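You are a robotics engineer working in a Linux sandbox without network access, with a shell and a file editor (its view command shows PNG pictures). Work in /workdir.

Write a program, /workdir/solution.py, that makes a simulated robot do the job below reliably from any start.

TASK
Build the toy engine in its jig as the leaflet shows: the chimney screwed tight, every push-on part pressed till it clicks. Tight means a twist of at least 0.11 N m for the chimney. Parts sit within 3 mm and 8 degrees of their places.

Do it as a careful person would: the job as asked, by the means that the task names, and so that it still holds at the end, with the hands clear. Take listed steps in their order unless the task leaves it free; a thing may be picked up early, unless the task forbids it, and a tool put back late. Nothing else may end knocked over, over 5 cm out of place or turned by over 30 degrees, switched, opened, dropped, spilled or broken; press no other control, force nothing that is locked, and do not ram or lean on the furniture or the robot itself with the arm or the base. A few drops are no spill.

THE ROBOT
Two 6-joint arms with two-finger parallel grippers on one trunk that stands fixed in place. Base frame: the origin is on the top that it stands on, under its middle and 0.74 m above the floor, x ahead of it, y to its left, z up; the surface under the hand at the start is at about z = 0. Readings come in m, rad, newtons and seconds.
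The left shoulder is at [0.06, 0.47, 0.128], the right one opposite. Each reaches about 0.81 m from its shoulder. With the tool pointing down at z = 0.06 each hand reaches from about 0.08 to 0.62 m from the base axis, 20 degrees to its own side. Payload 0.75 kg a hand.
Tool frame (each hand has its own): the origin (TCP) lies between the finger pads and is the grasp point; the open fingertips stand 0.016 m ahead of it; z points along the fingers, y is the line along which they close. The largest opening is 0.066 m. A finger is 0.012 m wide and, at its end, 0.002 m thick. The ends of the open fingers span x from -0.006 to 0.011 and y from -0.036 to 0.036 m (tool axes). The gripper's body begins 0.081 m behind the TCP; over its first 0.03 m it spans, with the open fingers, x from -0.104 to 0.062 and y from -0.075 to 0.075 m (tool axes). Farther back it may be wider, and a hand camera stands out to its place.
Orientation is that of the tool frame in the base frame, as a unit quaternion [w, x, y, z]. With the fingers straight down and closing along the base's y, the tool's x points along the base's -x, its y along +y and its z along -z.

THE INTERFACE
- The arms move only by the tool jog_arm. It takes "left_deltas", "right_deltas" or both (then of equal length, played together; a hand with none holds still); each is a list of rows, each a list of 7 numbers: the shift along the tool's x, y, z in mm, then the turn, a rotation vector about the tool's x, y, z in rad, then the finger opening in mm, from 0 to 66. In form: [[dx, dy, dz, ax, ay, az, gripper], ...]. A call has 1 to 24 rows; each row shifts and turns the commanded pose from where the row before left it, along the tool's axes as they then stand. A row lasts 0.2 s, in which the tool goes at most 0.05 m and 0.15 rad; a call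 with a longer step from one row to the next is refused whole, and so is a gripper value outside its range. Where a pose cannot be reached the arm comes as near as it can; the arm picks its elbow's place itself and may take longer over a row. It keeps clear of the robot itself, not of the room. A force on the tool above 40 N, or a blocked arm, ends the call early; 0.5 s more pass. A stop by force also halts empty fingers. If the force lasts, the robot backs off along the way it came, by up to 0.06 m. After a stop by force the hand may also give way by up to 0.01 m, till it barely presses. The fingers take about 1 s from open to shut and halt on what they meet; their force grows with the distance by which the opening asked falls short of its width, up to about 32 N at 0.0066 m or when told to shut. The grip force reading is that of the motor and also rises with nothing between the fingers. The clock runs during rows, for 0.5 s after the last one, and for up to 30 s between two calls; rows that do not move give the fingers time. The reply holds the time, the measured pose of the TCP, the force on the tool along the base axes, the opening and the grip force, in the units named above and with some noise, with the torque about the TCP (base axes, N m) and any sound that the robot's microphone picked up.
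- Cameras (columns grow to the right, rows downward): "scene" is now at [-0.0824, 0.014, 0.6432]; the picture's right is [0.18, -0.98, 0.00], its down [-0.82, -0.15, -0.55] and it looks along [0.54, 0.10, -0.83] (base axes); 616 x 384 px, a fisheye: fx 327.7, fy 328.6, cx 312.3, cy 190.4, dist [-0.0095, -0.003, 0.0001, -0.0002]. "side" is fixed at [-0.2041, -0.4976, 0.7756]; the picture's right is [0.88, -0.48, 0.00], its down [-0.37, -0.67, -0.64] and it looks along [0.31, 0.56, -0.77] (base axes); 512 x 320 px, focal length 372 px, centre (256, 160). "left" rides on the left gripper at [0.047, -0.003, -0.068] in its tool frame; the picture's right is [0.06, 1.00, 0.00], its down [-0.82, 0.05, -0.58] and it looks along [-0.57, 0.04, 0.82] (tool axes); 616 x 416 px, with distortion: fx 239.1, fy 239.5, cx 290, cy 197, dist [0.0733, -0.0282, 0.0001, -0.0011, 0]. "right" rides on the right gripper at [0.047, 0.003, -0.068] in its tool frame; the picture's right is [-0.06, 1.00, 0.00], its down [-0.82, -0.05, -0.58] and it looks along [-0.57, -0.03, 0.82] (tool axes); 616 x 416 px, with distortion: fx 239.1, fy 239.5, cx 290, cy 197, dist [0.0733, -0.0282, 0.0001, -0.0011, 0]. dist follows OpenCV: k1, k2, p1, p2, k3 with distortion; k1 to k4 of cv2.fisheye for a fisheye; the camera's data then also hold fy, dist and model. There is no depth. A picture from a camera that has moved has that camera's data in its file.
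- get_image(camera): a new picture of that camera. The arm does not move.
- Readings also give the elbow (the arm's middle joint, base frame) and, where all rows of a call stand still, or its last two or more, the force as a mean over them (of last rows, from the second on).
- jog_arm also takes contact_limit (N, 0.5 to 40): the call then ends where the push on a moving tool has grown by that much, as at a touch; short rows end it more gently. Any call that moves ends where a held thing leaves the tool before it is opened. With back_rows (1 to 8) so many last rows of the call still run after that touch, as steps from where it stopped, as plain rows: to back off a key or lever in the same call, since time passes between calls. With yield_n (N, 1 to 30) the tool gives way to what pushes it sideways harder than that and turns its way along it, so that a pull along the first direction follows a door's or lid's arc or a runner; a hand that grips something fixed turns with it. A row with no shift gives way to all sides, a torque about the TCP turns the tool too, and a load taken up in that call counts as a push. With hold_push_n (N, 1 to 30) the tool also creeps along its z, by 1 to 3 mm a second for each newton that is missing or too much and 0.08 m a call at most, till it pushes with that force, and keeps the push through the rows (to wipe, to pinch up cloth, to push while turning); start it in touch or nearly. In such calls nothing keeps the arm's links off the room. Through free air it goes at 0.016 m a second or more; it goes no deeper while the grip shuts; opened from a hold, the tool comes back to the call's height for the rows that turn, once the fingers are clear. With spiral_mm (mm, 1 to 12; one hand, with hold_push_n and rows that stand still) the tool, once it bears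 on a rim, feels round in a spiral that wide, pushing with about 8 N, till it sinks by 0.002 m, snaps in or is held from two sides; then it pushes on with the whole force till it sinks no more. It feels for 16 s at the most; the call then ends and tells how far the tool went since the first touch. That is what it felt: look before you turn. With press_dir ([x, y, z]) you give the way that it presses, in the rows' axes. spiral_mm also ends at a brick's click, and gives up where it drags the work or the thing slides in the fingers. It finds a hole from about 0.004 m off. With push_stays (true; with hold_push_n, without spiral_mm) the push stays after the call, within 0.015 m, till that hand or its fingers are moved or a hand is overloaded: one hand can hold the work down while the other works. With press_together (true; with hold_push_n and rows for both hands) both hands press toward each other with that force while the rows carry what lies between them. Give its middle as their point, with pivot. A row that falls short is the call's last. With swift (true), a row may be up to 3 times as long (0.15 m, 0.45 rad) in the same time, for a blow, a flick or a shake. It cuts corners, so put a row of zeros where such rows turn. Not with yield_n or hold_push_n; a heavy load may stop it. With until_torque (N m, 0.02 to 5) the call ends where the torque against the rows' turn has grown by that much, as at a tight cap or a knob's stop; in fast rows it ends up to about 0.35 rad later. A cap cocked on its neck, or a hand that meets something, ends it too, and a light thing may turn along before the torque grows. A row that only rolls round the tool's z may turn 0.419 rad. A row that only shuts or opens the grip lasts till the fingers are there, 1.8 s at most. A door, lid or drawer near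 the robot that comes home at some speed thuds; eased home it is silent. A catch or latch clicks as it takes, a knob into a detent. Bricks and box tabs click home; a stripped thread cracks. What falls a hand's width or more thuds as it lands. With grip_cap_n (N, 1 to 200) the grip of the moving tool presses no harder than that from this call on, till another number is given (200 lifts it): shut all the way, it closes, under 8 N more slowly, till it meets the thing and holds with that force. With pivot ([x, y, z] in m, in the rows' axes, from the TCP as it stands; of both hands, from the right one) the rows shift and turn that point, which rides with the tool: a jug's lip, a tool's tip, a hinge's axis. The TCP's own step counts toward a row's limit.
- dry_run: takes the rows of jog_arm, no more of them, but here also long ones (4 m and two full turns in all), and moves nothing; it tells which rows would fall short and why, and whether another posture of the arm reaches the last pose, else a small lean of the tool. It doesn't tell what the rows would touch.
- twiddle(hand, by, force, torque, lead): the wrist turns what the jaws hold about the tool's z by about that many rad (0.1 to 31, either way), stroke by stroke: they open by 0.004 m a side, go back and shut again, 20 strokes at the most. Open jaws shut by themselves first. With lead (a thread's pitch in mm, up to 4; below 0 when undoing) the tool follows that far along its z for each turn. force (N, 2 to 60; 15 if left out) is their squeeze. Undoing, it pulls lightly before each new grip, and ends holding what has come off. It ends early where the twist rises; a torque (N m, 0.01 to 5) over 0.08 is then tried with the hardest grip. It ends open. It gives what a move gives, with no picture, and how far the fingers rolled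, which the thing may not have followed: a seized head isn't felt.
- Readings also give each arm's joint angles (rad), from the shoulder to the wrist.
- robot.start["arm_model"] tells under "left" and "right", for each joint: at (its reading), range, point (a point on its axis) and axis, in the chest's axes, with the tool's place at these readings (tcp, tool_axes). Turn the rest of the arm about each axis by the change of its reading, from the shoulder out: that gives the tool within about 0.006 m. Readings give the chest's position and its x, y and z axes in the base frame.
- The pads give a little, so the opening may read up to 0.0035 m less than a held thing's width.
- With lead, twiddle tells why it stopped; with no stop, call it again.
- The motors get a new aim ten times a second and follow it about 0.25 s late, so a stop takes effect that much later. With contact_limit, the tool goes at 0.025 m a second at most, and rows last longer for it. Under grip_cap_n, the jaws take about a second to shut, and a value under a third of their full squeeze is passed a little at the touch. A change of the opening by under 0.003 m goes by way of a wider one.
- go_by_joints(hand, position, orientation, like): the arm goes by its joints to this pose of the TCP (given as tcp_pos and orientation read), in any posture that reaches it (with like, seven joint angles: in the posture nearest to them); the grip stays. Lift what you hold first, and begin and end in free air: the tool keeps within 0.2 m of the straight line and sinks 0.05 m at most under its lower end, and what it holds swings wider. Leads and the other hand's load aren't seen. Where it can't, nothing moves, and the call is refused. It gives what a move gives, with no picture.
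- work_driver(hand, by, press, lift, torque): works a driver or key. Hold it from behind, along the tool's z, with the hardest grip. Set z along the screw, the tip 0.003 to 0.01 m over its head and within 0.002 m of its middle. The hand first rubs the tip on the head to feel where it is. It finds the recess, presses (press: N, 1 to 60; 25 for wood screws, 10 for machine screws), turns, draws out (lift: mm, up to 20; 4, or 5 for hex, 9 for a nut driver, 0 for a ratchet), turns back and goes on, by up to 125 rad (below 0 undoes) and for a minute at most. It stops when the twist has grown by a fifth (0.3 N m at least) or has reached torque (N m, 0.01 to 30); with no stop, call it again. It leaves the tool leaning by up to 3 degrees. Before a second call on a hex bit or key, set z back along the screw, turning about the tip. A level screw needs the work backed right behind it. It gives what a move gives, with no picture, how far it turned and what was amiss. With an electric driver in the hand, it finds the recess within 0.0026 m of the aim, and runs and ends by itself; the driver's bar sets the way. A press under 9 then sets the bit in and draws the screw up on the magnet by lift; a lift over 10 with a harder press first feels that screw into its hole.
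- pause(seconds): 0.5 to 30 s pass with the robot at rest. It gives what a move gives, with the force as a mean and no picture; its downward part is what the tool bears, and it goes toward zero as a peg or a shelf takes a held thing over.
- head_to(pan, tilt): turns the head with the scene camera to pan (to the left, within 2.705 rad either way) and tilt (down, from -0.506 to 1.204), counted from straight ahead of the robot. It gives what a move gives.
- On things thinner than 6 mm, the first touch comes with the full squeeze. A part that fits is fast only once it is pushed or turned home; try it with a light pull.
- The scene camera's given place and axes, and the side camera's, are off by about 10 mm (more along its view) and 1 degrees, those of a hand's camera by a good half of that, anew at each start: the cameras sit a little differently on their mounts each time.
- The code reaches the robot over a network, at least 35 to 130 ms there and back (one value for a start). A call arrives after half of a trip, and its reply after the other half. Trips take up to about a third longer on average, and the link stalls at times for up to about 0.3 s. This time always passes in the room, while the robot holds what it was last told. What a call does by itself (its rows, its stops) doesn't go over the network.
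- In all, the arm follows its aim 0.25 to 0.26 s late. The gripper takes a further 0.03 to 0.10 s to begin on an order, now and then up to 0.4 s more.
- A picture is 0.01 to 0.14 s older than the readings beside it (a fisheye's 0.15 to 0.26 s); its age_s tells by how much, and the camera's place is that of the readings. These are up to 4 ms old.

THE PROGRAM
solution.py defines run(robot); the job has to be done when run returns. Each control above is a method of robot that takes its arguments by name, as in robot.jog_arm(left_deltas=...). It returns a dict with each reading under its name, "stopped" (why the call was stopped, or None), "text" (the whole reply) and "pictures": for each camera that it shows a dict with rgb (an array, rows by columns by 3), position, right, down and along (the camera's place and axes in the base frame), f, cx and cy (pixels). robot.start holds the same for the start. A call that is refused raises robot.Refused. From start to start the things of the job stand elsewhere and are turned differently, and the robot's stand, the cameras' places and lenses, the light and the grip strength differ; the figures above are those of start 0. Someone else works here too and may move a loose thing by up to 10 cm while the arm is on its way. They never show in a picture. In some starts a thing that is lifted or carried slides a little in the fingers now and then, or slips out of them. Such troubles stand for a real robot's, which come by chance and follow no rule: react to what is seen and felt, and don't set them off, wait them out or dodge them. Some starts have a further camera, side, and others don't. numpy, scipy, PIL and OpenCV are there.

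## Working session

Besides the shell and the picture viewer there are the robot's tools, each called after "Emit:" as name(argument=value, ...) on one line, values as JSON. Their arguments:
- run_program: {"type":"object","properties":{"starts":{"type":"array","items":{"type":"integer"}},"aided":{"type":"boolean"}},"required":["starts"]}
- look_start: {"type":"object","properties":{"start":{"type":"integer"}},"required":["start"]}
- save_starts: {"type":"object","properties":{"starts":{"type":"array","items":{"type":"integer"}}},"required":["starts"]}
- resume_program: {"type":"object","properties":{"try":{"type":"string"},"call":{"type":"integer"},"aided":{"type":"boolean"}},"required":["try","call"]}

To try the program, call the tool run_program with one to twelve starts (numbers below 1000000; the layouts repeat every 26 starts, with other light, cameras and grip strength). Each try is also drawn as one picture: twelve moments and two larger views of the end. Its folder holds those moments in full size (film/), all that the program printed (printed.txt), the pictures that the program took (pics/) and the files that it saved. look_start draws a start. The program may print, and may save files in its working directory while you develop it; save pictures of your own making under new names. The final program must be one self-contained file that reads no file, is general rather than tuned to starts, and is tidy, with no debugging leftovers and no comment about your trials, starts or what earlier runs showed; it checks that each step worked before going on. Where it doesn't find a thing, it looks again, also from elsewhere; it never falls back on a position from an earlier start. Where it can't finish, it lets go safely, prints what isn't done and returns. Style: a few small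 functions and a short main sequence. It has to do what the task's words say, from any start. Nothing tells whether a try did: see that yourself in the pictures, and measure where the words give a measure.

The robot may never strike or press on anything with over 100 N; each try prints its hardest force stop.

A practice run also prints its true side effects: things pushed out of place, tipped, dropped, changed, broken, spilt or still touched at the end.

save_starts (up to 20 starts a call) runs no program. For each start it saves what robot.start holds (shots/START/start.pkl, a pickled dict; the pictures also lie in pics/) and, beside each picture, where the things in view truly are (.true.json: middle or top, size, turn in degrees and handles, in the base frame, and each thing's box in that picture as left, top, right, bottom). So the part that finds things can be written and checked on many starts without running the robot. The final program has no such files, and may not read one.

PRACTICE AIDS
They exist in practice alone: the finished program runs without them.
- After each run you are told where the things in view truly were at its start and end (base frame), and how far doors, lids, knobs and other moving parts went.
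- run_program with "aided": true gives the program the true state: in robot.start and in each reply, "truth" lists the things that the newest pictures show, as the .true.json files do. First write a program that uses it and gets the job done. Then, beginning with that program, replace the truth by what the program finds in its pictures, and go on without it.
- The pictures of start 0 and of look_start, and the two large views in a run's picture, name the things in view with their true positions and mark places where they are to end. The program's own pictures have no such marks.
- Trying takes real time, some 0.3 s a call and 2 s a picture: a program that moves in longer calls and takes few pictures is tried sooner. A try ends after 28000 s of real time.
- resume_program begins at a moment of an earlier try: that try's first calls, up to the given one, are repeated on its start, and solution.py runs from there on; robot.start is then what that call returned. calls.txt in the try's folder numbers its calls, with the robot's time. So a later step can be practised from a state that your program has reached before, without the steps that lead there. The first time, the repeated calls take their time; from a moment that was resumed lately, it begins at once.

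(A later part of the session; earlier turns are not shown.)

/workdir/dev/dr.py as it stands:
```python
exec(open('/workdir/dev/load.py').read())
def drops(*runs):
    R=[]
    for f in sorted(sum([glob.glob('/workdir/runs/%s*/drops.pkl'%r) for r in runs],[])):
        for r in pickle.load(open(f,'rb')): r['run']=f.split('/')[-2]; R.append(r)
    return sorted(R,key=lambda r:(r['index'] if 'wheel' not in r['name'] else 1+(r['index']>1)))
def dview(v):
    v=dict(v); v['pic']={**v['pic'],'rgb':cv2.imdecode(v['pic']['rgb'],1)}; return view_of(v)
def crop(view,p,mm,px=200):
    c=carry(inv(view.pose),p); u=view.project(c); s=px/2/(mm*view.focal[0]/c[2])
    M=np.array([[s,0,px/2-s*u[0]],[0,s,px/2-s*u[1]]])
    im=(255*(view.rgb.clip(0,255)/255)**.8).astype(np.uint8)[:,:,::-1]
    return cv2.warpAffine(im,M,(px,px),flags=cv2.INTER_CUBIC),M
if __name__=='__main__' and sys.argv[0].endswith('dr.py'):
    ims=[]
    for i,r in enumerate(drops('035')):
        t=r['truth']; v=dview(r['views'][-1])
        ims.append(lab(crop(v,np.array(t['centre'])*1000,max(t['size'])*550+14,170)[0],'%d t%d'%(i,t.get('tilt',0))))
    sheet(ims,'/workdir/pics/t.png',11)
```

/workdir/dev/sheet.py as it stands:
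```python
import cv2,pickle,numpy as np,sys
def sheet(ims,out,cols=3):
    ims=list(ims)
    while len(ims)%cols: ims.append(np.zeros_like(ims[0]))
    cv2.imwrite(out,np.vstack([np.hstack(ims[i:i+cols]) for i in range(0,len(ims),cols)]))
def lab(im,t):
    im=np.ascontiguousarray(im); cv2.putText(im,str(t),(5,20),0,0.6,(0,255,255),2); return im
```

```bash
cd /workdir && cat dev/hooks.py dev/show.py; sed -n 1,40p dev/drop.py; for s in 6 7 9 10 11 14; do echo == $s; grep -E "PART|TROUBLE|GAVEUP|RECOVERED|TRUTH" runs/042_start$s/log.txt | cut -c1-170; done
```

```text
# dev-only: logging, overlays, checkpoints
import re
LOG=open('log.txt','a'); CALLS=[0]; PICS=[]; T0=time.time(); RESUME=None; CLOCK=[0]; STOP_AFTER=None
def say(*a): print('[%d]'%CALLS[0],*[np.round(x,2) if isinstance(x,(float,np.floating)) else re.sub(r'array\(|np.float64\(|\)| {2,}',' ',str(x)) for x in a],file=LOG,flush=True)
class Counting:
    def __init__(s,r): s.r=r; s.start=r.start; s.Refused=r.Refused; s.last=None
    def __getattr__(s,n):
        def call(**k):
            CALLS[0]+=1; r=getattr(s.r,n)(**k); s.last=r; CLOCK[0]=r.get('clock',CLOCK[0])
            extra=[l for l in r.get('text','').split('\n') if l.strip() and not re.match(r"(clock|(left|right)_(tcp_pos|orientation|wrist_force|mean force|torque|finger_gap|gripper_force|joint angles|elbow)|chest|head pan|(left|right) joints allow|truth|truly)",l)] if n!='get_image' else []
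            extra=[l[:170] for l in extra if not l.startswith(('stops so far','hardest press'))]
            if extra and (n!='dry_run' or 'short' in r['text']): say('  >>',n,extra)
            if n=='get_image' and 'truth' in r: PICT[0]=r['truth']
            return r
        return call
PICT=[None]
_View=View.__init__; _Fit=Fit.__init__
def _vinit(s,p):
    _View(s,p); s.rec=dict(call=CALLS[0],pic={**p,'rgb':cv2.imencode('.png',p['rgb'])[1]},fits=[],truth=PICT[0]); PICS.append(s.rec)
def _finit(s,view,group,guess,doubt,others=(),*a,**k):
    _Fit(s,view,group,guess,doubt,others,*a,**k); view.rec.update(pose=view.pose,fingers=pack(view.fingers))
    view.rec['fits'].append(dict(group=pack(group),guess=guess,doubt=doubt,others=pack(others),pose=s.pose,quality=s.quality,pixels=getattr(getattr(s,'edges',0),'pixels',None),hits=getattr(s,'hits',None)))
View.__init__=_vinit; Fit.__init__=_finit
def dump():
    with open('views.pkl','ab') as f: pickle.dump(PICS,f)
    PICS.clear()
ALL=WORKS+BODY
def checkpoint(b):
    st={k:(pack(v) if k in('fixtures','built') else {ALL.index(p):T for p,T in v.items()} if k in('loose','fallen') else [ALL.index(p) for p in v] if k=='todo' else v) for k,v in vars(b).items() if k not in('robot','arms')}
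    st['arms']=[{k:v for k,v in vars(a).items() if k not in('robot','reply')} for a in b.arms]
    pickle.dump((CALLS[0],st),open('ck_%d.pkl'%CALLS[0],'wb')); say('CHECKPOINT before',b.todo[0].name,'real %d cpu %d sim %d'%(time.time()-T0,time.process_time(),CLOCK[0])); dump()
    if STOP_AFTER is not None and len(b.built)>=STOP_AFTER: raise Trouble('dev stop')
def restore(b,robot,path):
    CALLS[0],st=pickle.load(open(glob.glob('/workdir/runs/%s*/ck_%d.pkl'%path)[0],'rb')); b.robot=robot; b.arms=[]
    for d in st.pop('arms'): a=Arm.__new__(Arm); vars(a).update(d); a.robot=robot; b.arms.append(a)
    for k,v in st.items(): setattr(b,k,unpack(v) if k in('fixtures','built') else {ALL[p]:T for p,T in v.items()} if k in('loose','fallen') else [ALL[p] for p in v] if k=='todo' else v)
_run=run
def run(robot):
    global get_ready
    robot=Counting(robot)
    if RESUME: Bench.__init__=lambda b,r: restore(b,r,RESUME); get_ready=lambda b: None
    try: _run(robot)
    finally: say('END real %d cpu %d sim %d mem %d'%(time.time()-T0,time.process_time(),CLOCK[0],__import__('resource').getrusage(0).ru_maxrss/1000)); dump()
# usage: show.py run call[,call..] [scale] [x0,x1,y0,y1] [cols]  -> pics/t.png
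exec(open('/workdir/dev/load.py').read())
V=views(sys.argv[1])
if len(sys.argv)<3:
    for v in V: print(v['call'],[(f['group'][0][0],round(float(f['quality']),2)) for f in v['fits']])
    sys.exit()
s=float(sys.argv[3]) if len(sys.argv)>3 else 2; crop=[int(x) for x in sys.argv[4].split(',')] if len(sys.argv)>4 else [130,470,20,300]; ims=[]
for c in sys.argv[2].split(','):
    raw=c.endswith('r'); v=[v for v in V if v['call']==int(c.rstrip('r'))][-1]; im=overlay(View(v['pic']),[],s,None,.75).copy()
    for f in v['fits']*(not raw):
        if f['pixels'] is not None:
            for p,h in zip(f['pixels'],f['hits']):
                q=((p+.5)*s-.5).round().astype(int); cv2.rectangle(im,tuple(q),tuple(q+(s>1.9)),(0,255,0) if h>.3 else (255,0,255),-1)
    x0,x1,y0,y1=(np.array(crop)*s).astype(int); t=np.zeros((y1-y0,x1-x0,3),np.uint8); im=im[y0:y1,x0:x1]; t[:im.shape[0],:im.shape[1]]=im
    ims.append(lab(t,c+' '+' '.join('%.2f'%f['quality'] for f in v['fits'][-3:])))
sheet(ims,'/workdir/pics/t.png',int(sys.argv[5]) if len(sys.argv)>5 else min(2,len(ims)))
# practice harness: let parts fall on purpose and record pictures of them (aided)
SEED=int(os.getcwd().split('start')[-1]); RNG=np.random.default_rng(SEED); RECS=[]
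def let_fall(bench,arm,part):
    mode=RNG.integers(2)
    T=over_seat(bench,arm,part,part.hover+8); way=bench.plan(arm,T)
    poses=[P for a,b in zip([arm.tool,*way],way) for P in between(a,b,10,.1)]
    P=poses[int(len(poses)*RNG.uniform(0,1)**1.7)]
    if mode:
        for _ in range(30):
            Q=raised(turned(P,np.r_[RNG.normal(0,.4,2),RNG.normal(0,.3)]),RNG.uniform(0,20))
            if tilt_of(Q@FINGERS_DOWN)<1.1 and bench.room(arm,[Q],66)[0]>12 and arm.strain([Q])[0]<20 and arm.allows([P,Q]): P=Q; break
    bench.travel(arm,P); say('FALL',part.name,six(arm.tool@arm.held))
    where=arm.tool@arm.held; arm.held=None; arm.grip(min(arm.gap+20,66)); arm.go(raised(arm.tool,15))
    return where
def collect(bench,part):
    idle, arm = sorted(bench.arms, key=lambda arm: (arm.pivots[0] @ bench.jig[:3, 0]) * (1 if part in BODY else -1))
    bench.park(idle); bench.engine=raised(bench.jig,BED)
    try:
        pick(bench,arm,part); where=let_fall(bench,arm,part)
        rec=dict(name=part.name,index=ALL.index(part),where=where,views=[],others=pack(bench.others()),jig=bench.jig)
        def keep(v): v.rec.update(pose=v.pose,fingers=pack(v.fingers)); rec['views'].append({k:x for k,x in v.rec.items() if k!='fits'})
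        p=where[:3,3]*(1,1,0)
        if bench.visit(arm,[viewpoint(arm,p,250,0,b,c) for b,c in((0,0),(0,15),(15,0),(-15,15),(20,25))]): keep(arm.look())
        keep(next(bench.head_views()))
        names={k for k,v in TRUE.items() if v==part.name}
        tr=[t for t in (PICT[0]['things'] if isinstance(PICT[0],dict) else PICT[0]) if t['name'] in names]
        known=[T[:3,3] for s,T in bench.others() if s is SHAPES[part.name]]
        t=max(tr,key=lambda t:min([norm(np.array(t['centre'])*1000-k) for k in known]+[999])); rec['truth']=t; say('TRUTH',t)
        p=np.array(t['centre'])*1000
        if bench.visit(arm,[viewpoint(arm,p,165,0,b,c) for b,c in((0,0),(0,15),(15,0),(-15,15),(20,25))]): keep(arm.look())
        RECS.append(rec); pickle.dump(RECS,open('drops.pkl','wb'))
        bench.fixtures+=alone(part.name,pose(p-middle_of(part.name),t['yaw']*DEG*Z))
    except (Trouble,ValueError) as e:
        say('TROUBLE',part.name,e)
        with suppress(Trouble): let_go(arm)
def _run(robot):
    bench=Bench(robot); get_ready(bench); bench.engine=raised(bench.jig,BED); bench.survey(ALL[0])
    order=[ALL[i] for i in RNG.permutation(7)]+[ALL[7+i] for i in RNG.permutation(8)]
    for part in order:
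        bench.todo.remove(part); bench.todo.insert(0,part); collect(bench,part); bench.todo.remove(part); bench.loose.pop(part,0); dump()
== 6
[68] PART dome real 242 cpu 50
[85] TROUBLE dome let fall
[96] TRUTH dome calls 6 err [ 2.03 -0.17 -0.01] z [-0.002, 0.021] tilt 90 est 0
[106] RECOVERED dome troubles 0 calls 38 ( [ 1.18, -0.14, 0.21] , 90, -120.0  3 -91
[117] PART roof real 383 cpu 72
[134] TROUBLE roof let fall
[145] TRUTH roof calls 6 err [1.34 0.81 3.85] z [-0.001, 0.022] tilt 8 est 0
[164] RECOVERED roof troubles 0 calls 47 ( [-1.01, 3.28, -0.43] , 8, -50.0  8 130
[176] PART boiler real 522 cpu 98
[193] TROUBLE boiler let fall
[213] TRUTH boiler calls 15 err [0.91 1.51 0.41] z [-0.006, 0.044] tilt 72 est 71
[224] TROUBLE boiler stopped in row 4 (right hand : the force on the tool passed its limit at 40 N (the readings are from after the stop ; the commanded pose is now the m
[236] TRUTH boiler calls 7 err [0.97 1.49 0.41] z [-0.006, 0.044] tilt 72 est 72
[248] TROUBLE boiler stopped in row 4 (right hand : the force on the tool passed its limit at 41 N (the readings are from after the stop ; the commanded pose is now the m
[260] TRUTH boiler calls 7 err [0.78 1.21 0.25] z [-0.006, 0.044] tilt 72 est 72
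[272] TROUBLE boiler stopped in row 4 (right hand : the force on the tool passed its limit at 41 N (the readings are from after the stop ; the commanded pose is now the m
[284] TRUTH boiler calls 7 err [0.97 1.49 0.28] z [-0.006, 0.044] tilt 72 est 71
[296] TROUBLE boiler stopped in row 4 (right hand : the force on the tool passed its limit at 40 N (the readings are from after the stop ; the commanded pose is now the m
[296] GAVEUP boiler
[301] PART chimney real 910 cpu 218
[319] TROUBLE chimney let fall
[330] TRUTH chimney calls 6 err [ 0.06 1.8 -0.69] z [-0.005, 0.025] tilt 84 est 84
[360] TRUTH chimney calls 7 err [ 0.53 1.45 -0.69] z [-0.007, 0.027] tilt 82 est 84
[396] RECOVERED chimney troubles 0 calls 95 ( [ 0.44, 1.74, -0.58] , 1, -155.0  1 -90
[407] PART footplate real 1170 cpu 260
[423] TROUBLE footplate let fall
[443] TRUTH footplate calls 15 err [-0.41 1.98 2.5 ] z [-0.044, 0.08] tilt 148 est 152
[449] TROUBLE footplate the hand cannot get at it
[460] TRUTH footplate calls 6 err [-21.9 -0.19 -35.39] z [-0.044, 0.08] tilt 148 est 33
[473] TROUBLE footplate the fingers missed it
[484] TRUTH footplate calls 6 err [-21.34 -0.09 -34.64] z [-0.044, 0.08] tilt 148 est 33
[498] TROUBLE footplate the fingers missed it
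[509] TRUTH footplate calls 6 err [-20.64 -0.38 -34.23] z [-0.044, 0.08] tilt 148 est 32
[518] TROUBLE footplate the fingers missed it
[518] GAVEUP footplate
[523] PART bunker real 1453 cpu 338
[539] TROUBLE bunker let fall
[550] TRUTH bunker calls 6 err [0.15 2.6 0.15] z [0.0, 0.024] tilt 0 est 0
[561] RECOVERED bunker troubles 0 calls 38 ( [0.28, 1.69, 0.9 ] , 0, -118.0  0 -118
[572] PART headlamp real 1535 cpu 354
[602] TRUTH headlamp calls 26 err [ 0.39 1.02 -0. ] z [0.0, 0.014] tilt 90 est 90
[606] TROUBLE headlamp out of reach
[658] TRUTH headlamp calls 47 err [ 1.51 1.72 -2.01] z [0.0, 0.014] tilt 90 est 0
[670] TROUBLE headlamp stopped in row 4 (right hand : the force on the tool passed its limit at 40 N (the readings are from after the stop ; the commanded pose is now the
[727] TRUTH headlamp calls 52 err [ 1.03 1.63 -0. ] z [0.0, 0.014] tilt 90 est 90
[731] TROUBLE headlamp out of reach
[783] TRUTH headlamp calls 47 err [ 1.05 1.73 -0. ] z [0.0, 0.014] tilt 90 est 90
[826] TROUBLE headlamp let fall
[837] TRUTH headlamp calls 6 err [ 0.8 0.71 -0. ] z [0.0, 0.014] tilt 90 est 90
[865] TRUTH headlamp calls 6 err [ 0.16 0.95 -0.01] z [0.0, 0.018] tilt 0 est 0
[876] RECOVERED headlamp troubles 3 calls 304 ( [ 1.07, 0.89, -0.47] , 0, -91.0  1 -91
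== 7
[68] PART chassis real 236 cpu 51
[84] TROUBLE chassis let fall
[95] TRUTH chassis calls 6 err [0.7 1.5 0.5] z [0.0, 0.023] tilt 0 est 0
[106] RECOVERED chassis troubles 0 calls 38 ( [ 1.83, 2.94, -0.74] , 0, -88.0  0 -88
[117] PART weight real 396 cpu 80
[136] TROUBLE weight let fall
[147] TRUTH weight calls 6 err [0.54 1.24 0. ] z [0.0, 0.022] tilt 90 est 0
[158] RECOVERED weight troubles 0 calls 41 ( [1.4 , 1.24, 0.43] , 90, -55.0  2 -116
[169] PART cell real 514 cpu 102
[186] TROUBLE cell let fall
[197] TRUTH cell calls 6 err [1.26 1.61 0.73] z [0.02, 0.039] tilt 69 est 8
[211] RECOVERED cell troubles 0 calls 42 ( [ 1.93, 2.49, -0.44] , 68, -100.0  4 -100
[222] PART wheelset real 617 cpu 116
[239] TROUBLE wheelset let fall
[259] TRUTH wheelset calls 15 err [ 0.26 1.41 -0.9 ] z [-0.002, 0.039] tilt 173 est 0
[292] RECOVERED wheelset troubles 0 calls 70 ( [1.13, 2.81, 0.23] , 172, -91.0  1 -91
[303] PART motor real 775 cpu 145
[320] TROUBLE motor let fall
[331] TRUTH motor calls 6 err [1.27 2.45 0.55] z [0.0, 0.015] tilt 0 est 0
[342] RECOVERED motor troubles 0 calls 39 ( [ 1.06, 2.82, -0.48] , 1, -91.0  1 -91
[353] PART geared wheelset real 880 cpu 163
[369] TROUBLE geared wheelset let fall
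[380] TRUTH geared wheelset calls 6 err [ 1.14 1.62 -0.9 ] z [0.0, 0.037] tilt 1 est 0
[391] RECOVERED geared wheelset troubles 0 calls 38 ( [ 0.95, 2.56, -0.1 ] , 1, -61.0  7 -61
[403] PART wheelset real 984 cpu 179
[420] TROUBLE wheelset let fall
[431] TRUTH wheelset calls 6 err [ 0.72 1.13 -0.9 ] z [-0.006, 0.043] tilt 118 est 0
[466] RECOVERED wheelset troubles 0 calls 63 ( [ 1.59, 2.82, -0.25] , 113, -90.0  0 -90
== 9
[68] PART wheelset real 225 cpu 48
[85] TROUBLE wheelset let fall
[96] TRUTH wheelset calls 6 err [ 1.44 -1.61 -0.9 ] z [-0.006, 0.043] tilt 157 est 0
[110] RECOVERED wheelset troubles 0 calls 42 ( [ 0.83, -0.57, -0.9 ] , 157, 126.0  25 -54
[121] PART cell real 367 cpu 68
[138] TROUBLE cell let fall
[149] TRUTH cell calls 6 err [ 0.81 -0.15 1.39] z [0.022, 0.037] tilt 0 est 4
[160] RECOVERED cell troubles 0 calls 39 ( [ 1.3 , 0.41, -0.3 ] , 0, -90.0  3 -89
[171] PART weight real 475 cpu 85
[189] TROUBLE weight let fall
[200] TRUTH weight calls 6 err [0.89 0.11 0. ] z [0.0, 0.022] tilt 90 est 0
[214] RECOVERED weight troubles 0 calls 43 ( [ 0.15, -0.36, -0.39] , 90, 14.0  1 -52
[225] PART wheelset real 587 cpu 102
[244] TROUBLE wheelset let fall
[264] TRUTH wheelset calls 15 err [ 1.14 0.22 -0.9 ] z [-0.008, 0.044] tilt 44 est 0
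[275] RECOVERED wheelset troubles 0 calls 50 ( [ 0.86, -0.56, -0.27] , 44, -13.0  1 -13
[286] PART motor real 716 cpu 128
[302] TROUBLE motor let fall
[313] TRUTH motor calls 6 err [ 1. -0.03 0.55] z [0.0, 0.015] tilt 0 est 0
[324] RECOVERED motor troubles 0 calls 38 ( [ 1.09, 0.92, -0.01] , 1, -83.0  1 -83
[335] PART chassis real 816 cpu 148
[352] TROUBLE chassis let fall
[372] TRUTH chassis calls 15 err [ 1.34 -0.05 0.77] z [0.0, 0.062] tilt 17 est 17
[385] RECOVERED chassis troubles 0 calls 50 ( [ 1.59, 0.3 , -0.49] , 16, -123.0  15 -123
[396] PART geared wheelset real 991 cpu 193
[414] TROUBLE geared wheelset let fall
[444] TRUTH geared wheelset calls 25 err [ 0.47 -0.89 -0.9 ] z [0.0, 0.037] tilt 91 est 0
[458] RECOVERED geared wheelset troubles 0 calls 62 ( [ 1.24, 0.73, -0.9 ] , 92, -94.0  6 -100
== 10
[68] PART footplate real 230 cpu 50
[86] TROUBLE footplate let fall
[106] TRUTH footplate calls 15 err [-4.64 0.46 -0.76] z [-0.046, 0.075] tilt 161 est 162
[106] TROUBLE footplate the hand cannot get at it
[117] TRUTH footplate calls 6 err [-4.45 -0.47 -0.03] z [-0.046, 0.075] tilt 161 est 161
[117] TROUBLE footplate the hand cannot get at it
[128] TRUTH footplate calls 6 err [ -0.01 -12.87 -37.26] z [-0.046, 0.075] tilt 161 est 17
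[138] TROUBLE footplate the fingers missed it
[150] TRUTH footplate calls 7 err [ -0.08 -12.77 -38.14] z [-0.046, 0.075] tilt 161 est 17
[161] TROUBLE footplate the fingers missed it
[161] GAVEUP footplate
[166] PART headlamp real 596 cpu 157
[189] TROUBLE headlamp let fall
[200] TRUTH headlamp calls 6 err [-4.55 -1.86 0.1 ] z [0.0, 0.012] tilt 90 est 90
[245] TROUBLE headlamp it is not where it seemed to be
[256] TRUTH headlamp calls 6 err [-6.84 -2.13 -0.01] z [0.0, 0.018] tilt 180 est 180
[285] TRUTH headlamp calls 6 err [-6.52 -2.3 -0. ] z [0.0, 0.014] tilt 90 est 90
[320] RECOVERED headlamp troubles 1 calls 154 ( [-5.22, 0.99, -2.32] , 1, -90.0  2 -89
[331] PART chimney real 1009 cpu 237
[348] TROUBLE chimney let fall
[359] TRUTH chimney calls 6 err [-4.12 -2.16 0.53] z [0.0, 0.029] tilt 0 est 0
[371] RECOVERED chimney troubles 0 calls 40 ( [-3.79, -2.79, 0.32] , 1, -98.0  2 -86
[382] PART roof real 1112 cpu 254
[398] TROUBLE roof let fall
[409] TRUTH roof calls 6 err [-4.68 -3.78 -0.15] z [-0.001, 0.015] tilt 178 est 180
[437] TRUTH roof calls 6 err [-5.11 -1.77 -0.15] z [0.0, 0.015] tilt 0 est 0
[449] RECOVERED roof troubles 0 calls 67 ( [-4.48, -3.83, 1.08] , 0, 94.0  0 -85
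[460] PART dome real 1278 cpu 281
[476] TROUBLE dome let fall
[487] TRUTH dome calls 6 err [-4.79 -1.61 -0.4 ] z [-0.002, 0.021] tilt 90 est 90
[523] RECOVERED dome troubles 0 calls 63 ( [-4.94, -2.31, -0.03] , 1, 8.0  0 -88
[534] PART bunker real 1439 cpu 301
[553] TROUBLE bunker let fall
[564] TRUTH bunker calls 6 err [-5.02 -0.88 0.15] z [0.0, 0.024] tilt 0 est 0
[572] TROUBLE bunker stopped in row 3 (right hand : the force on the tool passed its limit at 43 N (the readings are from after the stop ; the commanded pose is now the m
[583] TRUTH bunker calls 6 err [-4.99 -0.82 0.15] z [0.0, 0.024] tilt 0 est 0
[594] RECOVERED bunker troubles 1 calls 60 ( [-4.59, -1.48, 0.05] , 0, -105.0  5 -104
[605] PART cab real 1571 cpu 333
[623] TROUBLE cab let fall
[643] TRUTH cab calls 15 err [-2.86 -1.97 1.51] z [0.0, 0.038] tilt 90 est 90
[679] RECOVERED cab troubles 0 calls 74 ( [-6.02, -2.19, 1.56] , 0, -91.0  0 -90
== 11
[68] PART wheelset real 226 cpu 50
[86] TROUBLE wheelset let fall
[97] TRUTH wheelset calls 6 err [-4.27 -0.89 -0.9 ] z [-0.008, 0.044] tilt 40 est 0
[153] TROUBLE wheelset out of reach
[154] TROUBLE wheelset out of reach
[155] TROUBLE wheelset out of reach
[156] TROUBLE wheelset out of reach
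[156] GAVEUP wheelset
[157] PART geared wheelset real 380 cpu 73
[229] TROUBLE geared wheelset the hand cannot get at it
[230] TROUBLE geared wheelset out of reach
[231] TROUBLE geared wheelset out of reach
[232] TROUBLE geared wheelset out of reach
[233] TROUBLE geared wheelset out of reach
[233] GAVEUP geared wheelset
[234] PART motor real 532 cpu 96
[306] TROUBLE motor the hand cannot get at it
[307] TROUBLE motor out of reach
[308] TROUBLE motor out of reach
[309] TROUBLE motor out of reach
[310] TROUBLE motor out of reach
[310] GAVEUP motor
[311] PART weight real 638 cpu 116
[383] TROUBLE weight the hand cannot get at it
[384] TROUBLE weight out of reach
[385] TROUBLE weight out of reach
[386] TROUBLE weight out of reach
[387] TROUBLE weight out of reach
[387] GAVEUP weight
[388] PART wheelset real 734 cpu 134
[460] TROUBLE wheelset the hand cannot get at it
[461] TROUBLE wheelset out of reach
[462] TROUBLE wheelset out of reach
[463] TROUBLE wheelset out of reach
[464] TROUBLE wheelset out of reach
[464] GAVEUP wheelset
[465] PART chassis real 853 cpu 153
[507] TROUBLE chassis the hand cannot get at it
[508] TROUBLE chassis out of reach
[509] TROUBLE chassis out of reach
[510] TROUBLE chassis out of reach
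[511] TROUBLE chassis out of reach
[511] GAVEUP chassis
[512] PART cell real 913 cpu 166
[584] TROUBLE cell the hand cannot get at it
[585] TROUBLE cell out of reach
[586] TROUBLE cell out of reach
[587] TROUBLE cell out of reach
[588] TROUBLE cell out of reach
[588] GAVEUP cell
== 14
[68] PART bunker real 229 cpu 51
[74] TROUBLE bunker it has been moved
[85] TRUTH bunker calls 6 err [-2.19 -0.34 0.15] z [0.0, 0.024] tilt 0 est 0
[104] TROUBLE bunker let fall
[116] TRUTH bunker calls 7 err [-5.02 -0.67 0.6 ] z [0.0, 0.023] tilt 90 est 90
[145] TRUTH bunker calls 6 err [-3.34 -0.79 0.6 ] z [0.0, 0.023] tilt 90 est 90
[175] TRUTH bunker calls 7 err [-3.3 -0.48 0.15] z [0.0, 0.024] tilt 0 est 0
[187] RECOVERED bunker troubles 1 calls 119 ( [-4.05, -0.47, 0.57] , 0, -91.0  0 -92
[198] PART dome real 637 cpu 139
[214] TROUBLE dome let fall
[271] TRUTH dome calls 52 err [-6.74 -1.68 0.6 ] z [0.022, 0.04] tilt 0 est 39
[310] RECOVERED dome troubles 0 calls 112 ( [-4.18, -0.19, -1.68] , 0, -20.0  1 -93
[321] PART footplate real 973 cpu 225
[340] TROUBLE footplate let fall
[351] TRUTH footplate calls 6 err [-4.72 -1.86 0.75] z [0.0, 0.069] tilt 0 est 0
[362] RECOVERED footplate troubles 0 calls 41 ( [-5.42, -2.79, 1.08] , 0, -80.0  1 -80
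[373] PART headlamp real 1081 cpu 246
[392] TROUBLE headlamp let fall
[403] TRUTH headlamp calls 6 err [-4.26 -0.15 -0.01] z [0.0, 0.018] tilt 0 est 0
[415] RECOVERED headlamp troubles 0 calls 42 ( [-4.1 , 2.9 , -3.85] , 0, -64.0  1 -65
[426] PART roof real 1208 cpu 268
[443] TROUBLE roof let fall
[454] TRUTH roof calls 6 err [-6.56 2.16 0.85] z [-0.004, 0.021] tilt 169 est 0
[472] RECOVERED roof troubles 0 calls 46 ( [-7.71, 3.68, -0.48] , 171, -79.0  9 -79
[483] PART boiler real 1322 cpu 286
[499] TROUBLE boiler let fall
[510] TRUTH boiler calls 6 err [-4.53 -0.97 0.65] z [0.0, 0.049] tilt 0 est 0
[522] RECOVERED boiler troubles 0 calls 39 ( [-4.64, -1.03, 0.45] , 0, -76.0  0 -76
[533] PART chimney real 1440 cpu 313
[551] TROUBLE chimney let fall
[562] TRUTH chimney calls 6 err [-7.59 -1.09 -0.69] z [-0.007, 0.028] tilt 84 est 84
[578] TROUBLE chimney out of reach
[579] TROUBLE chimney out of reach
[580] TROUBLE chimney out of reach
[581] TROUBLE chimney out of reach
[581] GAVEUP chimney
```

```bash
cd /workdir && awk -F'[][]' '$2>=97 && $2<=157' runs/042_start11/log.txt | cut -c1-260 | head -50; echo ======; awk -F'[][]' '$2>=560' runs/042_start14/log.txt | cut -c1-300 | head -30; echo =====;  awk -F'[][]' '$2>=602 && $2<=608' runs/042_start6/log.txt | cut -c1-300 | head -30
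```

```text
[97] explain 0.01 [( 0.27 ,  [ -84., -91., -0., -0., -0., -145.]  , ( 0.04 ,  [ -57., -133., -0., -0., -0., -145.]  , ( 0.03 ,  [-42., -95., 0., 0., 0., -84.]  ]
[97] FOUND wheelset 0.27 [ 69.27 17.89 18.9 -0. -0. -144.72]
[97] TRUTH wheelset calls 6 err [-4.27 -0.89 -0.9 ] z [-0.008, 0.044] tilt 40 est 0
[98]  >> dry_run ["left hand would fall short: row 11 (row 11: the arm would meet the robot's body; short by 0.005 m and 0.0 rad; another posture of the arm reaches the last pose "]
[99]  >> dry_run ["left hand would fall short: row 11 (row 11: the arm would meet the robot's body; short by 0.005 m and 0.0 rad; another posture of the arm reaches the last pose "]
[100]  >> dry_run ["left hand would fall short: row 11 (row 11: the arm would meet the robot's body; short by 0.005 m and 0.0 rad; another posture of the arm reaches the last pose "]
[101]  >> dry_run ["left hand would fall short: row 11 (row 11: the arm would meet the robot's body; short by 0.005 m and 0.0 rad; another posture of the arm reaches the last pose "]
[102]  >> dry_run ["left hand would fall short: row 11 (row 11: the arm would meet the robot's body; short by 0.005 m and 0.0 rad; another posture of the arm reaches the last pose "]
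[103]  >> dry_run ["left hand would fall short: row 11 (row 11: the arm would meet the robot's body; short by 0.005 m and 0.0 rad; another posture of the arm reaches the last pose "]
[103] grasp 2.29 True 57 [ 2.3 0. 6. 0. -0. 0. ] None
[104]  >> dry_run ["left hand would fall short: row 11 (row 11: the arm would meet the robot's body; short by 0.004 m and 0.0 rad; another posture of the arm reaches the last pose "]
[105]  >> dry_run ["left hand would fall short: row 11 (row 11: the arm would meet the robot's body; short by 0.004 m and 0.0 rad; another posture of the arm reaches the last pose "]
[106]  >> dry_run ["left hand would fall short: row 11 (row 11: the arm would meet the robot's body; short by 0.004 m and 0.0 rad; another posture of the arm reaches the last pose "]
[107]  >> dry_run ["left hand would fall short: row 11 (row 11: the arm would meet the robot's body; short by 0.004 m and 0.0 rad; another posture of the arm reaches the last pose "]
[108]  >> dry_run ["left hand would fall short: row 11 (row 11: the arm would meet the robot's body; short by 0.004 m and 0.0 rad; another posture of the arm reaches the last pose "]
[109]  >> dry_run ["left hand would fall short: row 11 (row 11: the arm would meet the robot's body; short by 0.004 m and 0.0 rad; another posture of the arm reaches the last pose "]
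[109] grasp 1.37 True 57 [ 2.3 0. 6. 0. -0. 0. ] None
[110]  >> dry_run ["left hand would fall short: row 9 (row 9: the arm would meet the robot's body; short by 0.004 m and 0.0 rad; another posture of the arm reaches the last pose "]
[111]  >> dry_run ["left hand would fall short: row 9 (row 9: the arm would meet the robot's body; short by 0.004 m and 0.0 rad; another posture of the arm reaches the last pose "]
[112]  >> dry_run ["left hand would fall short: row 9 (row 9: the arm would meet the robot's body; short by 0.004 m and 0.0 rad; another posture of the arm reaches the last pose "]
[113]  >> dry_run ["left hand would fall short: row 9 (row 9: the arm would meet the robot's body; short by 0.004 m and 0.0 rad; another posture of the arm reaches the last pose "]
[114]  >> dry_run ["left hand would fall short: row 9 (row 9: the arm would meet the robot's body; short by 0.004 m and 0.0 rad; another posture of the arm reaches the last pose "]
[115]  >> dry_run ["left hand would fall short: row 9 (row 9: the arm would meet the robot's body; short by 0.004 m and 0.0 rad; another posture of the arm reaches the last pose "]
[115] grasp -2.26 True 57 [ 2.3 0. 6. 0. -0. 0. ] None
[116]  >> dry_run ["left hand would fall short: row 11 (row 11: the arm would meet the robot's body; short by 0.003 m and 0.0 rad; another posture of the arm reaches the last pose "]
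[117]  >> dry_run ["left hand would fall short: row 11 (row 11: the arm would meet the robot's body; short by 0.003 m and 0.0 rad; another posture of the arm reaches the last pose "]
[118]  >> dry_run ["left hand would fall short: row 11 (row 11: the arm would meet the robot's body; short by 0.003 m and 0.0 rad; another posture of the arm reaches the last pose "]
[119]  >> dry_run ["left hand would fall short: row 11 (row 11: the arm would meet the robot's body; short by 0.003 m and 0.0 rad; another posture of the arm reaches the last pose "]
[120]  >> dry_run ["left hand would fall short: row 11 (row 11: the arm would meet the robot's body; short by 0.003 m and 0.0 rad; another posture of the arm reaches the last pose "]
[121]  >> dry_run ["left hand would fall short: row 11 (row 11: the arm would meet the robot's body; short by 0.003 m and 0.0 rad; another posture of the arm reaches the last pose "]
[121] grasp -3.44 True 57 [ 2.3 0. 6. 0. -0. 0. ] None
[122]  >> dry_run ["left hand would fall short: row 9 (row 9: the arm would meet the robot's body; short by 0.005 m and 0.0 rad; another posture of the arm reaches the last pose "]
[123]  >> dry_run ["left hand would fall short: row 9 (row 9: the arm would meet the robot's body; short by 0.005 m and 0.0 rad; another posture of the arm reaches the last pose "]
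[124]  >> dry_run ["left hand would fall short: row 9 (row 9: the arm would meet the robot's body; short by 0.005 m and 0.0 rad; another posture of the arm reaches the last pose "]
[125]  >> dry_run ["left hand would fall short: row 9 (row 9: the arm would meet the robot's body; short by 0.005 m and 0.0 rad; another posture of the arm reaches the last pose "]
[126]  >> dry_run ["left hand would fall short: row 9 (row 9: the arm would meet the robot's body; short by 0.005 m and 0.0 rad; another posture of the arm reaches the last pose "]
[127]  >> dry_run ["left hand would fall short: row 9 (row 9: the arm would meet the robot's body; short by 0.005 m and 0.0 rad; another posture of the arm reaches the last pose "]
[127] grasp -17.45 True 57 [ 2.3 0. 6. 0. -0. 0. ] None
[128]  >> dry_run ["left hand would fall short: row 11 (row 11: the arm would meet the robot's body; short by 0.003 m and 0.0 rad; another posture of the arm reaches the last pose "]
[129]  >> dry_run ["left hand would fall short: row 11 (row 11: the arm would meet the robot's body; short by 0.003 m and 0.0 rad; another posture of the arm reaches the last pose "]
[130]  >> dry_run ["left hand would fall short: row 11 (row 11: the arm would meet the robot's body; short by 0.003 m and 0.0 rad; another posture of the arm reaches the last pose "]
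[131]  >> dry_run ["left hand would fall short: row 11 (row 11: the arm would meet the robot's body; short by 0.003 m and 0.0 rad; another posture of the arm reaches the last pose "]
[132]  >> dry_run ["left hand would fall short: row 11 (row 11: the arm would meet the robot's body; short by 0.003 m and 0.0 rad; another posture of the arm reaches the last pose "]
[133]  >> dry_run ["left hand would fall short: row 11 (row 11: the arm would meet the robot's body; short by 0.003 m and 0.0 rad; another posture of the arm reaches the last pose "]
[133] grasp -28.48 False 58.0 [ -4.99 0. 4.05 46.59 -0. -173.87] None
[134]  >> dry_run ["left hand would fall short: row 9 (row 9: the arm would meet the robot's body; short by 0.004 m and 0.0 rad; another posture of the arm reaches the last pose "]
[135]  >> dry_run ["left hand would fall short: row 9 (row 9: the arm would meet the robot's body; short by 0.004 m and 0.0 rad; another posture of the arm reaches the last pose "]
[136]  >> dry_run ["left hand would fall short: row 9 (row 9: the arm would meet the robot's body; short by 0.004 m and 0.0 rad; another posture of the arm reaches the last pose "]
[137]  >> dry_run ["left hand would fall short: row 9 (row 9: the arm would meet the robot's body; short by 0.004 m and 0.0 rad; another posture of the arm reaches the last pose "]
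[138]  >> dry_run ["left hand would fall short: row 9 (row 9: the arm would meet the robot's body; short by 0.004 m and 0.0 rad; another posture of the arm reaches the last pose "]
======
[562] explain 0.0 [( 0.43 ,  [-107., -13., 9., 70., -56., -62.]  , ( 0.11 ,  [-117., -31., 27., -138., -23., -11.]  , ( 0.1 ,  [-119., -16., 29., -141., -111., -0.]  ]
[562] FOUND chimney 0.43 [ 67.59 -55.64 9.25 70.37 -55.83 -61.7 ]
[562] TRUTH chimney calls 6 err [-7.59 -1.09 -0.69] z [-0.007, 0.028] tilt 84 est 84
[563] grasp -44.75 False 30.0 [ 8.39 -4.63 14.45 -61.52 80.18 -80.18] [ [216., -61., 74.] ,  [216., -79., 80.] ,  [ 66., -79., 86.] ,  [ 66., -79., 86.] ]
[566] see chimney 0.5 145 [-0.6 -0.4 1.56 0.33 -0.24 -0.2 ]
[570] see chimney 0.52 150 [ 0.1 -0.6 0.15 -0.11 -0.74 0.05]
[577] gripped 28.1 [ 0.76 -1.42 0.44]
[578]  >> jog_arm ["right hand out of reach, approached as far as the arm can: row 1 (row 1: the arm would meet the robot's body; short by 0.004 m and 0.0 rad "]
[578] TROUBLE chimney out of reach
[579]  >> jog_arm ["right hand out of reach, approached as far as the arm can: row 1 (row 1: the arm would meet the robot's body; short by 0.019 m and 0.052 rad "]
[579] TROUBLE chimney out of reach
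[580]  >> jog_arm ["right hand out of reach, approached as far as the arm can: row 1 (row 1: the arm would meet the robot's body; short by 0.021 m and 0.052 rad "]
[580] TROUBLE chimney out of reach
[581]  >> jog_arm ["right hand out of reach, approached as far as the arm can: row 1 (row 1: the arm would meet the robot's body; short by 0.018 m and 0.052 rad "]
[581] TROUBLE chimney out of reach
[581] GAVEUP chimney
[582]  >> jog_arm ["right hand out of reach, approached as far as the arm can: row 1 (row 1: the arm would meet the robot's body; short by 0.019 m and 0.052 rad "]
[582] END real 1515 cpu 328 sim 1048 mem 514
=====
[602] explain 0.02 [( 0.07 ,  [ 11., -21., 24., 96., -69., -62.]  , ( 0.06 ,  [ 19., -34., 24., -134., -8., 100.]  , ( 0.03 ,  [ -17., -20., 24., -150., 33., -57.]  ]
[602] FOUND headlamp 0.2 [ 115.45 -269.34 7. 72.98 -63.18 -63.18]
[602] TRUTH headlamp calls 26 err [ 0.39 1.02 -0. ] z [0.0, 0.014] tilt 90 est 90
[603] grasp -15.16 False 12.0 [ 0.4 12.77 18.13 -35.95 35.95 84.69] [ [ 319., -218., 95.] ,  [ 184., -249., 95.] ,  [ 49., -279., 95.] ,  [ 49., -279., 70.] ]
[605] see headlamp 0.58 123 [ 0.9 0.29 -0.01 -0.1 0.45 0.39]
[606]  >> jog_arm ["right hand out of reach, approached as far as the arm can: row 4 (row 4: the arm would meet the robot's body; short by 0.008 m and 0.0 rad "]
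[606] TROUBLE headlamp out of reach
```

```bash
cd /workdir && awk -F'[][]' '$2>=139 && $2<=160' runs/042_start11/log.txt | grep -v dry_run | cut -c1-260 | head -30; awk -F'[][]' '$2>=157 && $2<=159' runs/042_start11/log.txt | cut -c1-300 | head; grep -n "" runs/042_start11/calls.txt | sed -n 146,158p | cut -c1-400; ls runs/042_start11 runs/042_start11/film
```

```text
[139] grasp -29.06 False 58.0 [ -1.01 0. 6.35 0. -30. -0. ] None
[140] grasp -41.33 False 58.0 [ -2.51 0. 5.91 0. -44. -0. ] [ [187., 127., 96.] ,  [149., 87., 86.] ,  [111., 47., 75.] ,  [111., 47., 75.] ]
[142] see wheelset 0.8 198 [ 0.75 -0.27 -0.46 0.12 0.32 0.02]
[149] see wheelset 0.81 227 [-0.04 -0.05 0.18 -0.14 0.38 0.15]
[152] gripped 55.9 [ 0.85 0.24 -0.34]
[153]  >> jog_arm ["left hand out of reach, approached as far as the arm can: row 1 (row 1: the arm would meet the robot's body; short by 0.013 m and 0.017 rad "]
[153] TROUBLE wheelset out of reach
[154]  >> jog_arm ["left hand out of reach, approached as far as the arm can: row 1 (row 1: the arm would meet the robot's body; short by 0.019 m and 0.035 rad "]
[154] TROUBLE wheelset out of reach
[155]  >> jog_arm ["left hand out of reach, approached as far as the arm can: row 1 (row 1: the arm would meet the robot's body; short by 0.019 m and 0.035 rad "]
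[155] TROUBLE wheelset out of reach
[156]  >> jog_arm ["left hand out of reach, approached as far as the arm can: row 1 (row 1: the arm would meet the robot's body; short by 0.019 m and 0.035 rad "]
[156] TROUBLE wheelset out of reach
[156] GAVEUP wheelset
[157]  >> jog_arm ["left hand out of reach, approached as far as the arm can: row 1 (row 1: the arm would meet the robot's body; short by 0.02 m and 0.035 rad "]
[157] PART geared wheelset real 380 cpu 73
[157]  >> jog_arm ["left hand out of reach, approached as far as the arm can: row 1 (row 1: the arm would meet the robot's body; short by 0.02 m and 0.035 rad "]
[157] PART geared wheelset real 380 cpu 73
[158]  >> dry_run ["left hand would fall short: row 1 (row 1: the arm would meet the robot's body; short by 0.009 m and 0.017 rad; another posture of the arm reaches the last pose "]
[159]  >> dry_run ["left hand would fall short: row 1 (row 1: the arm would meet the robot's body; short by 0.009 m and 0.017 rad; another posture of the arm reaches the last pose "]
146:146 187.8 s jog_arm
147:147 189.0 s jog_arm
148:148 190.2 s jog_arm
149:149 190.2 s get_image
150:150 192.2 s jog_arm
151:151 193.4 s jog_arm
152:152 195.3 s jog_arm
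153:153 196.1 s jog_arm
154:154 196.9 s jog_arm
155:155 197.7 s jog_arm
156:156 198.4 s jog_arm
157:157 199.2 s jog_arm
158:158 200.9 s dry_run
runs/042_start11:
calls.txt
drops.pkl
film
film.png
log.txt
pics
printed.txt
solution.py
views.pkl

runs/042_start11/film:
00_0s.png
01_17s.png
02_38s.png
03_66s.png
04_89s.png
05_97s.png
06_137s.png
07_179s.png
08_211s.png
09_261s.png
10_306s.png
11_360s.png
```

```bash
cd /workdir && cat dev/load.py; cat dev/det7.py; cat dev/exp.py | head -40; awk -F'[][]' '$2>=86 && $2<=117' runs/042_start6/log.txt | grep -v dry_run | cut -c1-260 | head -30;  awk -F'[][]' '$2>=444 && $2<=483' runs/042_start14/log.txt | grep -v dry_run | cut -c1-260 | head -30
```

```text
# loads the sources as one namespace
import sys,pickle,json,os,glob,time
os.environ["OMP_NUM_THREADS"]="1";os.environ["OPENBLAS_NUM_THREADS"]="1"
sys.path[:0]=['/workdir/dev']
def say(*a): pass
for _f in sorted(glob.glob('/workdir/src/*.py')): exec(compile(open(_f).read(),_f,'exec'))
cv2.setNumThreads(1)
np.set_printoptions(precision=2,suppress=True,linewidth=200)
from sheet import sheet,lab
TRUE={'engine chassis':'chassis','geared wheelset':'geared wheelset','plain wheelset':'wheelset','engine motor':'motor','ballast weight':'weight','green boiler':'boiler','green cell':'cell','red footplate':'footplate','chimney':'chimney','yellow dome':'dome','headlamp':'headlamp','blue cab':'cab','cab roof':'roof','coal bunker':'bunker','engine leaflet':'leaflet'}
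def truth_poses(tr):
    out={}
    for t in (tr['things'] if isinstance(tr,dict) else tr):
        n=TRUE.get(t['name'])
        if n:
            c=np.array(t['centre'])*1000; T=flat(c[0],c[1],c[2] if 'wheel' in n else c[2]-t['size'][2]*500,t['yaw']*DEG)
            out[n]=T@flat(6.5,0) if n=='chassis' else T
    return out
def overlay(view,edges_list,s=2,crop=None,gamma=1):
    im=(255*(view.rgb.clip(0,255)/255)**gamma).astype(np.uint8)[:,:,::-1]
    im=cv2.resize(im,None,fx=s,fy=s,interpolation=cv2.INTER_CUBIC)
    for e in edges_list:
        if len(e.points)==0: continue
        off,cl=e.match(1.0)
        for p,o,c in zip(e.pixels,off,cl):
            col=(0,255,0) if abs(o)<.8 and c>.3 else (255,0,255)
            q=((p+.5)*s-.5).round().astype(int); cv2.rectangle(im,tuple(q),tuple(q+(s>2.5)),col,-1)
    if crop is not None: x0,x1,y0,y1=(np.array(crop)*s).astype(int); im=im[y0:y1,x0:x1]
    return im
def six(T): u=unstep(T); return np.r_[u[:3],u[3:]/DEG].round(2)
class Fake:
    def __init__(s,start): s.start=start
    def get_image(s,camera): return {'pictures':{camera:s.pic}}
def replay(arm,e):
    arm.note(e['read']); arm.robot.pic=e['pic']; return arm.look()
NAME={id(v):k for k,v in SHAPES.items()}
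def pack(g): return [(NAME.get(id(s),'?'),T) for s,T in g]
def unpack(g): return [(SHAPES[n],T) for n,T in g]
def views(run):
    V=[]; f=open(glob.glob('/workdir/runs/%s*/views.pkl'%run)[0],'rb')
    while f.peek(1): V+=pickle.load(f)
    for v in V: v['pic']['rgb']=cv2.imdecode(v['pic']['rgb'],1)
    return V
def view_of(r):
    v=View(r['pic']); v.pose=r.get('pose',v.pose); v.fingers=unpack(r.get('fingers',[])); return v
def wrap(angle): return (angle + np.pi) % (2 * np.pi) - np.pi
exec(open('/workdir/dev/dr.py').read())
R=drops('035'); sel=range(len(R)) if sys.argv[1]=='all' else eval('list(%s)'%sys.argv[1]); which=[int(x) for x in sys.argv[2].split(',')]
ims=[]
def find_all(V,r,mid,rad):
    for v in V: v.expect(unpack(r["others"]))
    return best_first((s*(.88 if i else 1),T@rest,i) for i,rest in enumerate(rests(r['name'])) for s,T in looks(r['name'],i).find(V,mid,rad,yaw_of(r["jig"]),askew=len(V)>1))
for i in sel:
    r=R[i]; t=r['truth']; c=np.array(t['centre'])*1000; o=[]; t0=time.time()
    for k in which:
        if k>=len(r['views']): continue
        v=dview(r['views'][k]); close=k==2
        F=find_all([v,dview(r["views"][0])] if close else [v],r,c if close else r['where'][:3,3],70 if close else 300)
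        err=lambda T: norm(carry(T,middle_of(r['name']))-c)
        if not F: o.append('none'); continue
        s,T,j=F[0]; tilts=np.arccos(np.clip((T@twins(r['name']))[:,2,2],-1,1))/DEG; te=abs(tilts-t.get('tilt',0)).min()
        wrong=[f[0] for f in F if err(f[1])>30]; other=[f[0] for f in F if err(f[1])<=30 and f[2]!=j]
        o.append('%s %.2f e%3.0f t%3.0f (w%.2f o%.2f)'%('ok ' if err(T)<(8 if close else 25) and (te<12 or not close) else 'BAD',s,err(T),te,max(wrong+[0]),max(other+[0])))
        if k==which[-1]:
            im,M=crop(v,c,max(t['size'])*550+14,230); e=Edges(v,alone(r['name']),inv(v.pose)@T)
            for p in e.pixels@M[:,:2].T+M[:,2]: cv2.circle(im,tuple(int(x) for x in p.round()),0,(0,255,0))
            ims.append(lab(im,'%d %.2f'%(i,s)))
    print('%2d %-8s t%3d'%(i,r['name'][:8],t.get('tilt',0)),' | '.join(o),'%.0fs'%(time.time()-t0),flush=True)
if len(sys.argv)>3: sheet(ims,'/workdir/pics/%s.png'%sys.argv[3],8)
# practice harness: chassis, footplate, bunker, cab, roof; then loosens the cab by over-pressing and mends it
def F(arm): return np.array(arm.reply.get(arm.side+'_mean force') or arm.reply[arm.side+'_wrist_force'])
def heights(bench,arm,tag):
    v=arm.look()
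    tr={t['name']:t for t in (PICT[0]['things'] if isinstance(PICT[0],dict) else PICT[0])}
    say('TRUE',tag,[(n,tr[n]['foot_top_z'],tr[n].get('tilt')) for n in('blue cab','cab roof','red footplate') if n in tr],bench.loose_joints())
def _run(robot):
    bench=Bench(robot); get_ready(bench)
    if not RESUME:
        for part in (ALL[0],ALL[7],ALL[12],ALL[13],ALL[14]):
            bench.todo.remove(part); bench.todo.insert(0,part); checkpoint(bench); put_on(bench,part); bench.built+=alone(part.name,seat_of(part)); bench.todo.remove(part); mend(bench)
        checkpoint(bench)
    part=ALL[14]; arm=bench.arms[1]; heights(bench,arm,'built')
    top = raised(bench.engine @ seat_of(part) @ final_tool(part, 0), SHAPES[part.name].corners[:, 2].max() - part.hold[1])
    arm.grip(0); arm.go(raised(top,20),pace=8); arm.ease(raised(top,4),(1,1,1)); arm.go(top,pace=3,free=False)
    for f in range(8,30,3):
        if bench.loose_joints()<1: arm.push(f); say('over',f,F(arm))
    arm.relax(); arm.go(raised(top,40),pace=6,free=False); arm.grip(66); heights(bench,arm,'popped')
    mend(bench); heights(bench,bench.arms[0],'mended')
    for arm in bench.arms: clear_away(bench,arm)
[96] explain 0.0 [( 0.35 ,  [-45., 25., 0., 0., 0., -31.]  , ( 0.35 ,  [-52., 24., 9., 75., 59., 59.]  , ( 0.16 ,  [ -44., 21., 18., -114., -139., -0.]  ]
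[96] FOUND dome 0.35 [272.97 -83.83 0.02 0. 0. -31.05]
[96] TRUTH dome calls 6 err [ 2.03 -0.17 -0.01] z [-0.002, 0.021] tilt 90 est 0
[97] grasp 24.97 True 19 [ -2.3 0. 18.5 0. -0. 180. ] [ [ 316., -141., 75.] ,  [ 294., -111., 82.] ,  [273., -82., 89.] ,  [273., -82., 89.] ]
[99] see dome 0.63 52 [ 0.44 1.1 0.37 0.64 -2.08 0. ]
[101] see dome 0.49 60 [-0.04 -0.25 0.35 0.69 -0.3 -0.02]
[104] gripped 20.1 [0.33 0.01 0.06]
[106] held [ 0.37 ,  0.35 ] [-0.27 -0. 0.26 0.01 -0.06 0. ]
[106] RECOVERED dome troubles 0 calls 38 ( [ 1.18, -0.14, 0.21] , 90, -120.0  3 -91
[107] spot 7.68 [ 284.58 -111.83 0.34 -0.1 0.06 -90.08] True
[109] held [ 0.38 ,  0.36 ] [-0.02 0. -0.01 0. -0. 0. ]
[117] PART roof real 383 cpu 72
[454] explain 0.01 [( 0.29 ,  [ 38., 9., 0., 0., 0., -82.]  , ( 0.29 ,  [ 41., 11., 16., -113., -130., 12.]  , ( 0.17 ,  [ 38., 4., 8., -23., 2., 4.]  ]
[454] FOUND roof 0.29 [232.56 24.84 0. 0. 0. -81.84]
[454] TRUTH roof calls 6 err [-6.56 2.16 0.85] z [-0.004, 0.021] tilt 169 est 0
[455] grasp -7.32 False 42.0 [ 0. 1.14 20.3 -11.77 -11.77 -89.44] [ [243., -9., 84.] ,  [247., 9., 86.] ,  [252., 28., 88.] ,  [252., 28., 88.] ]
[457] see roof 0.78 156 [ -2. -2.46 0.26 -11.72 -0.59 -0.17]
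[458] grasp -8.82 True 55 [ 2.2 0. 20.58 25.05 0. 178.25] [ [251., 29., 87.] ,  [251., 19., 87.] ,  [250., 9., 87.] ,  [250., 9., 87.] ]
[460] see roof 0.55 173 [2.04 2.08 1.96 1.55 1.38 0.23]
[463] see roof 0.51 175 [ 0.97 -0.1 -0.07 0.64 -0.27 0.03]
[470] gripped 53.6 [0.7 1.08 2.87]
[472] held [ 0.42 ,  0.41 ] [-0.42 0.43 1.27 0.08 -1.32 -0.03]
[472] RECOVERED roof troubles 0 calls 46 ( [-7.71, 3.68, -0.48] , 171, -79.0  9 -79
[473] spot 6.0 [ 290.87 -169.87 0.5 -0.02 -0.01 -90.4 ] True
[475] held [ 0.41 ,  0.41 ] [-0.01 0.03 -0.1 0. -0.19 -0.05]
[483] PART boiler real 1322 cpu 286
```

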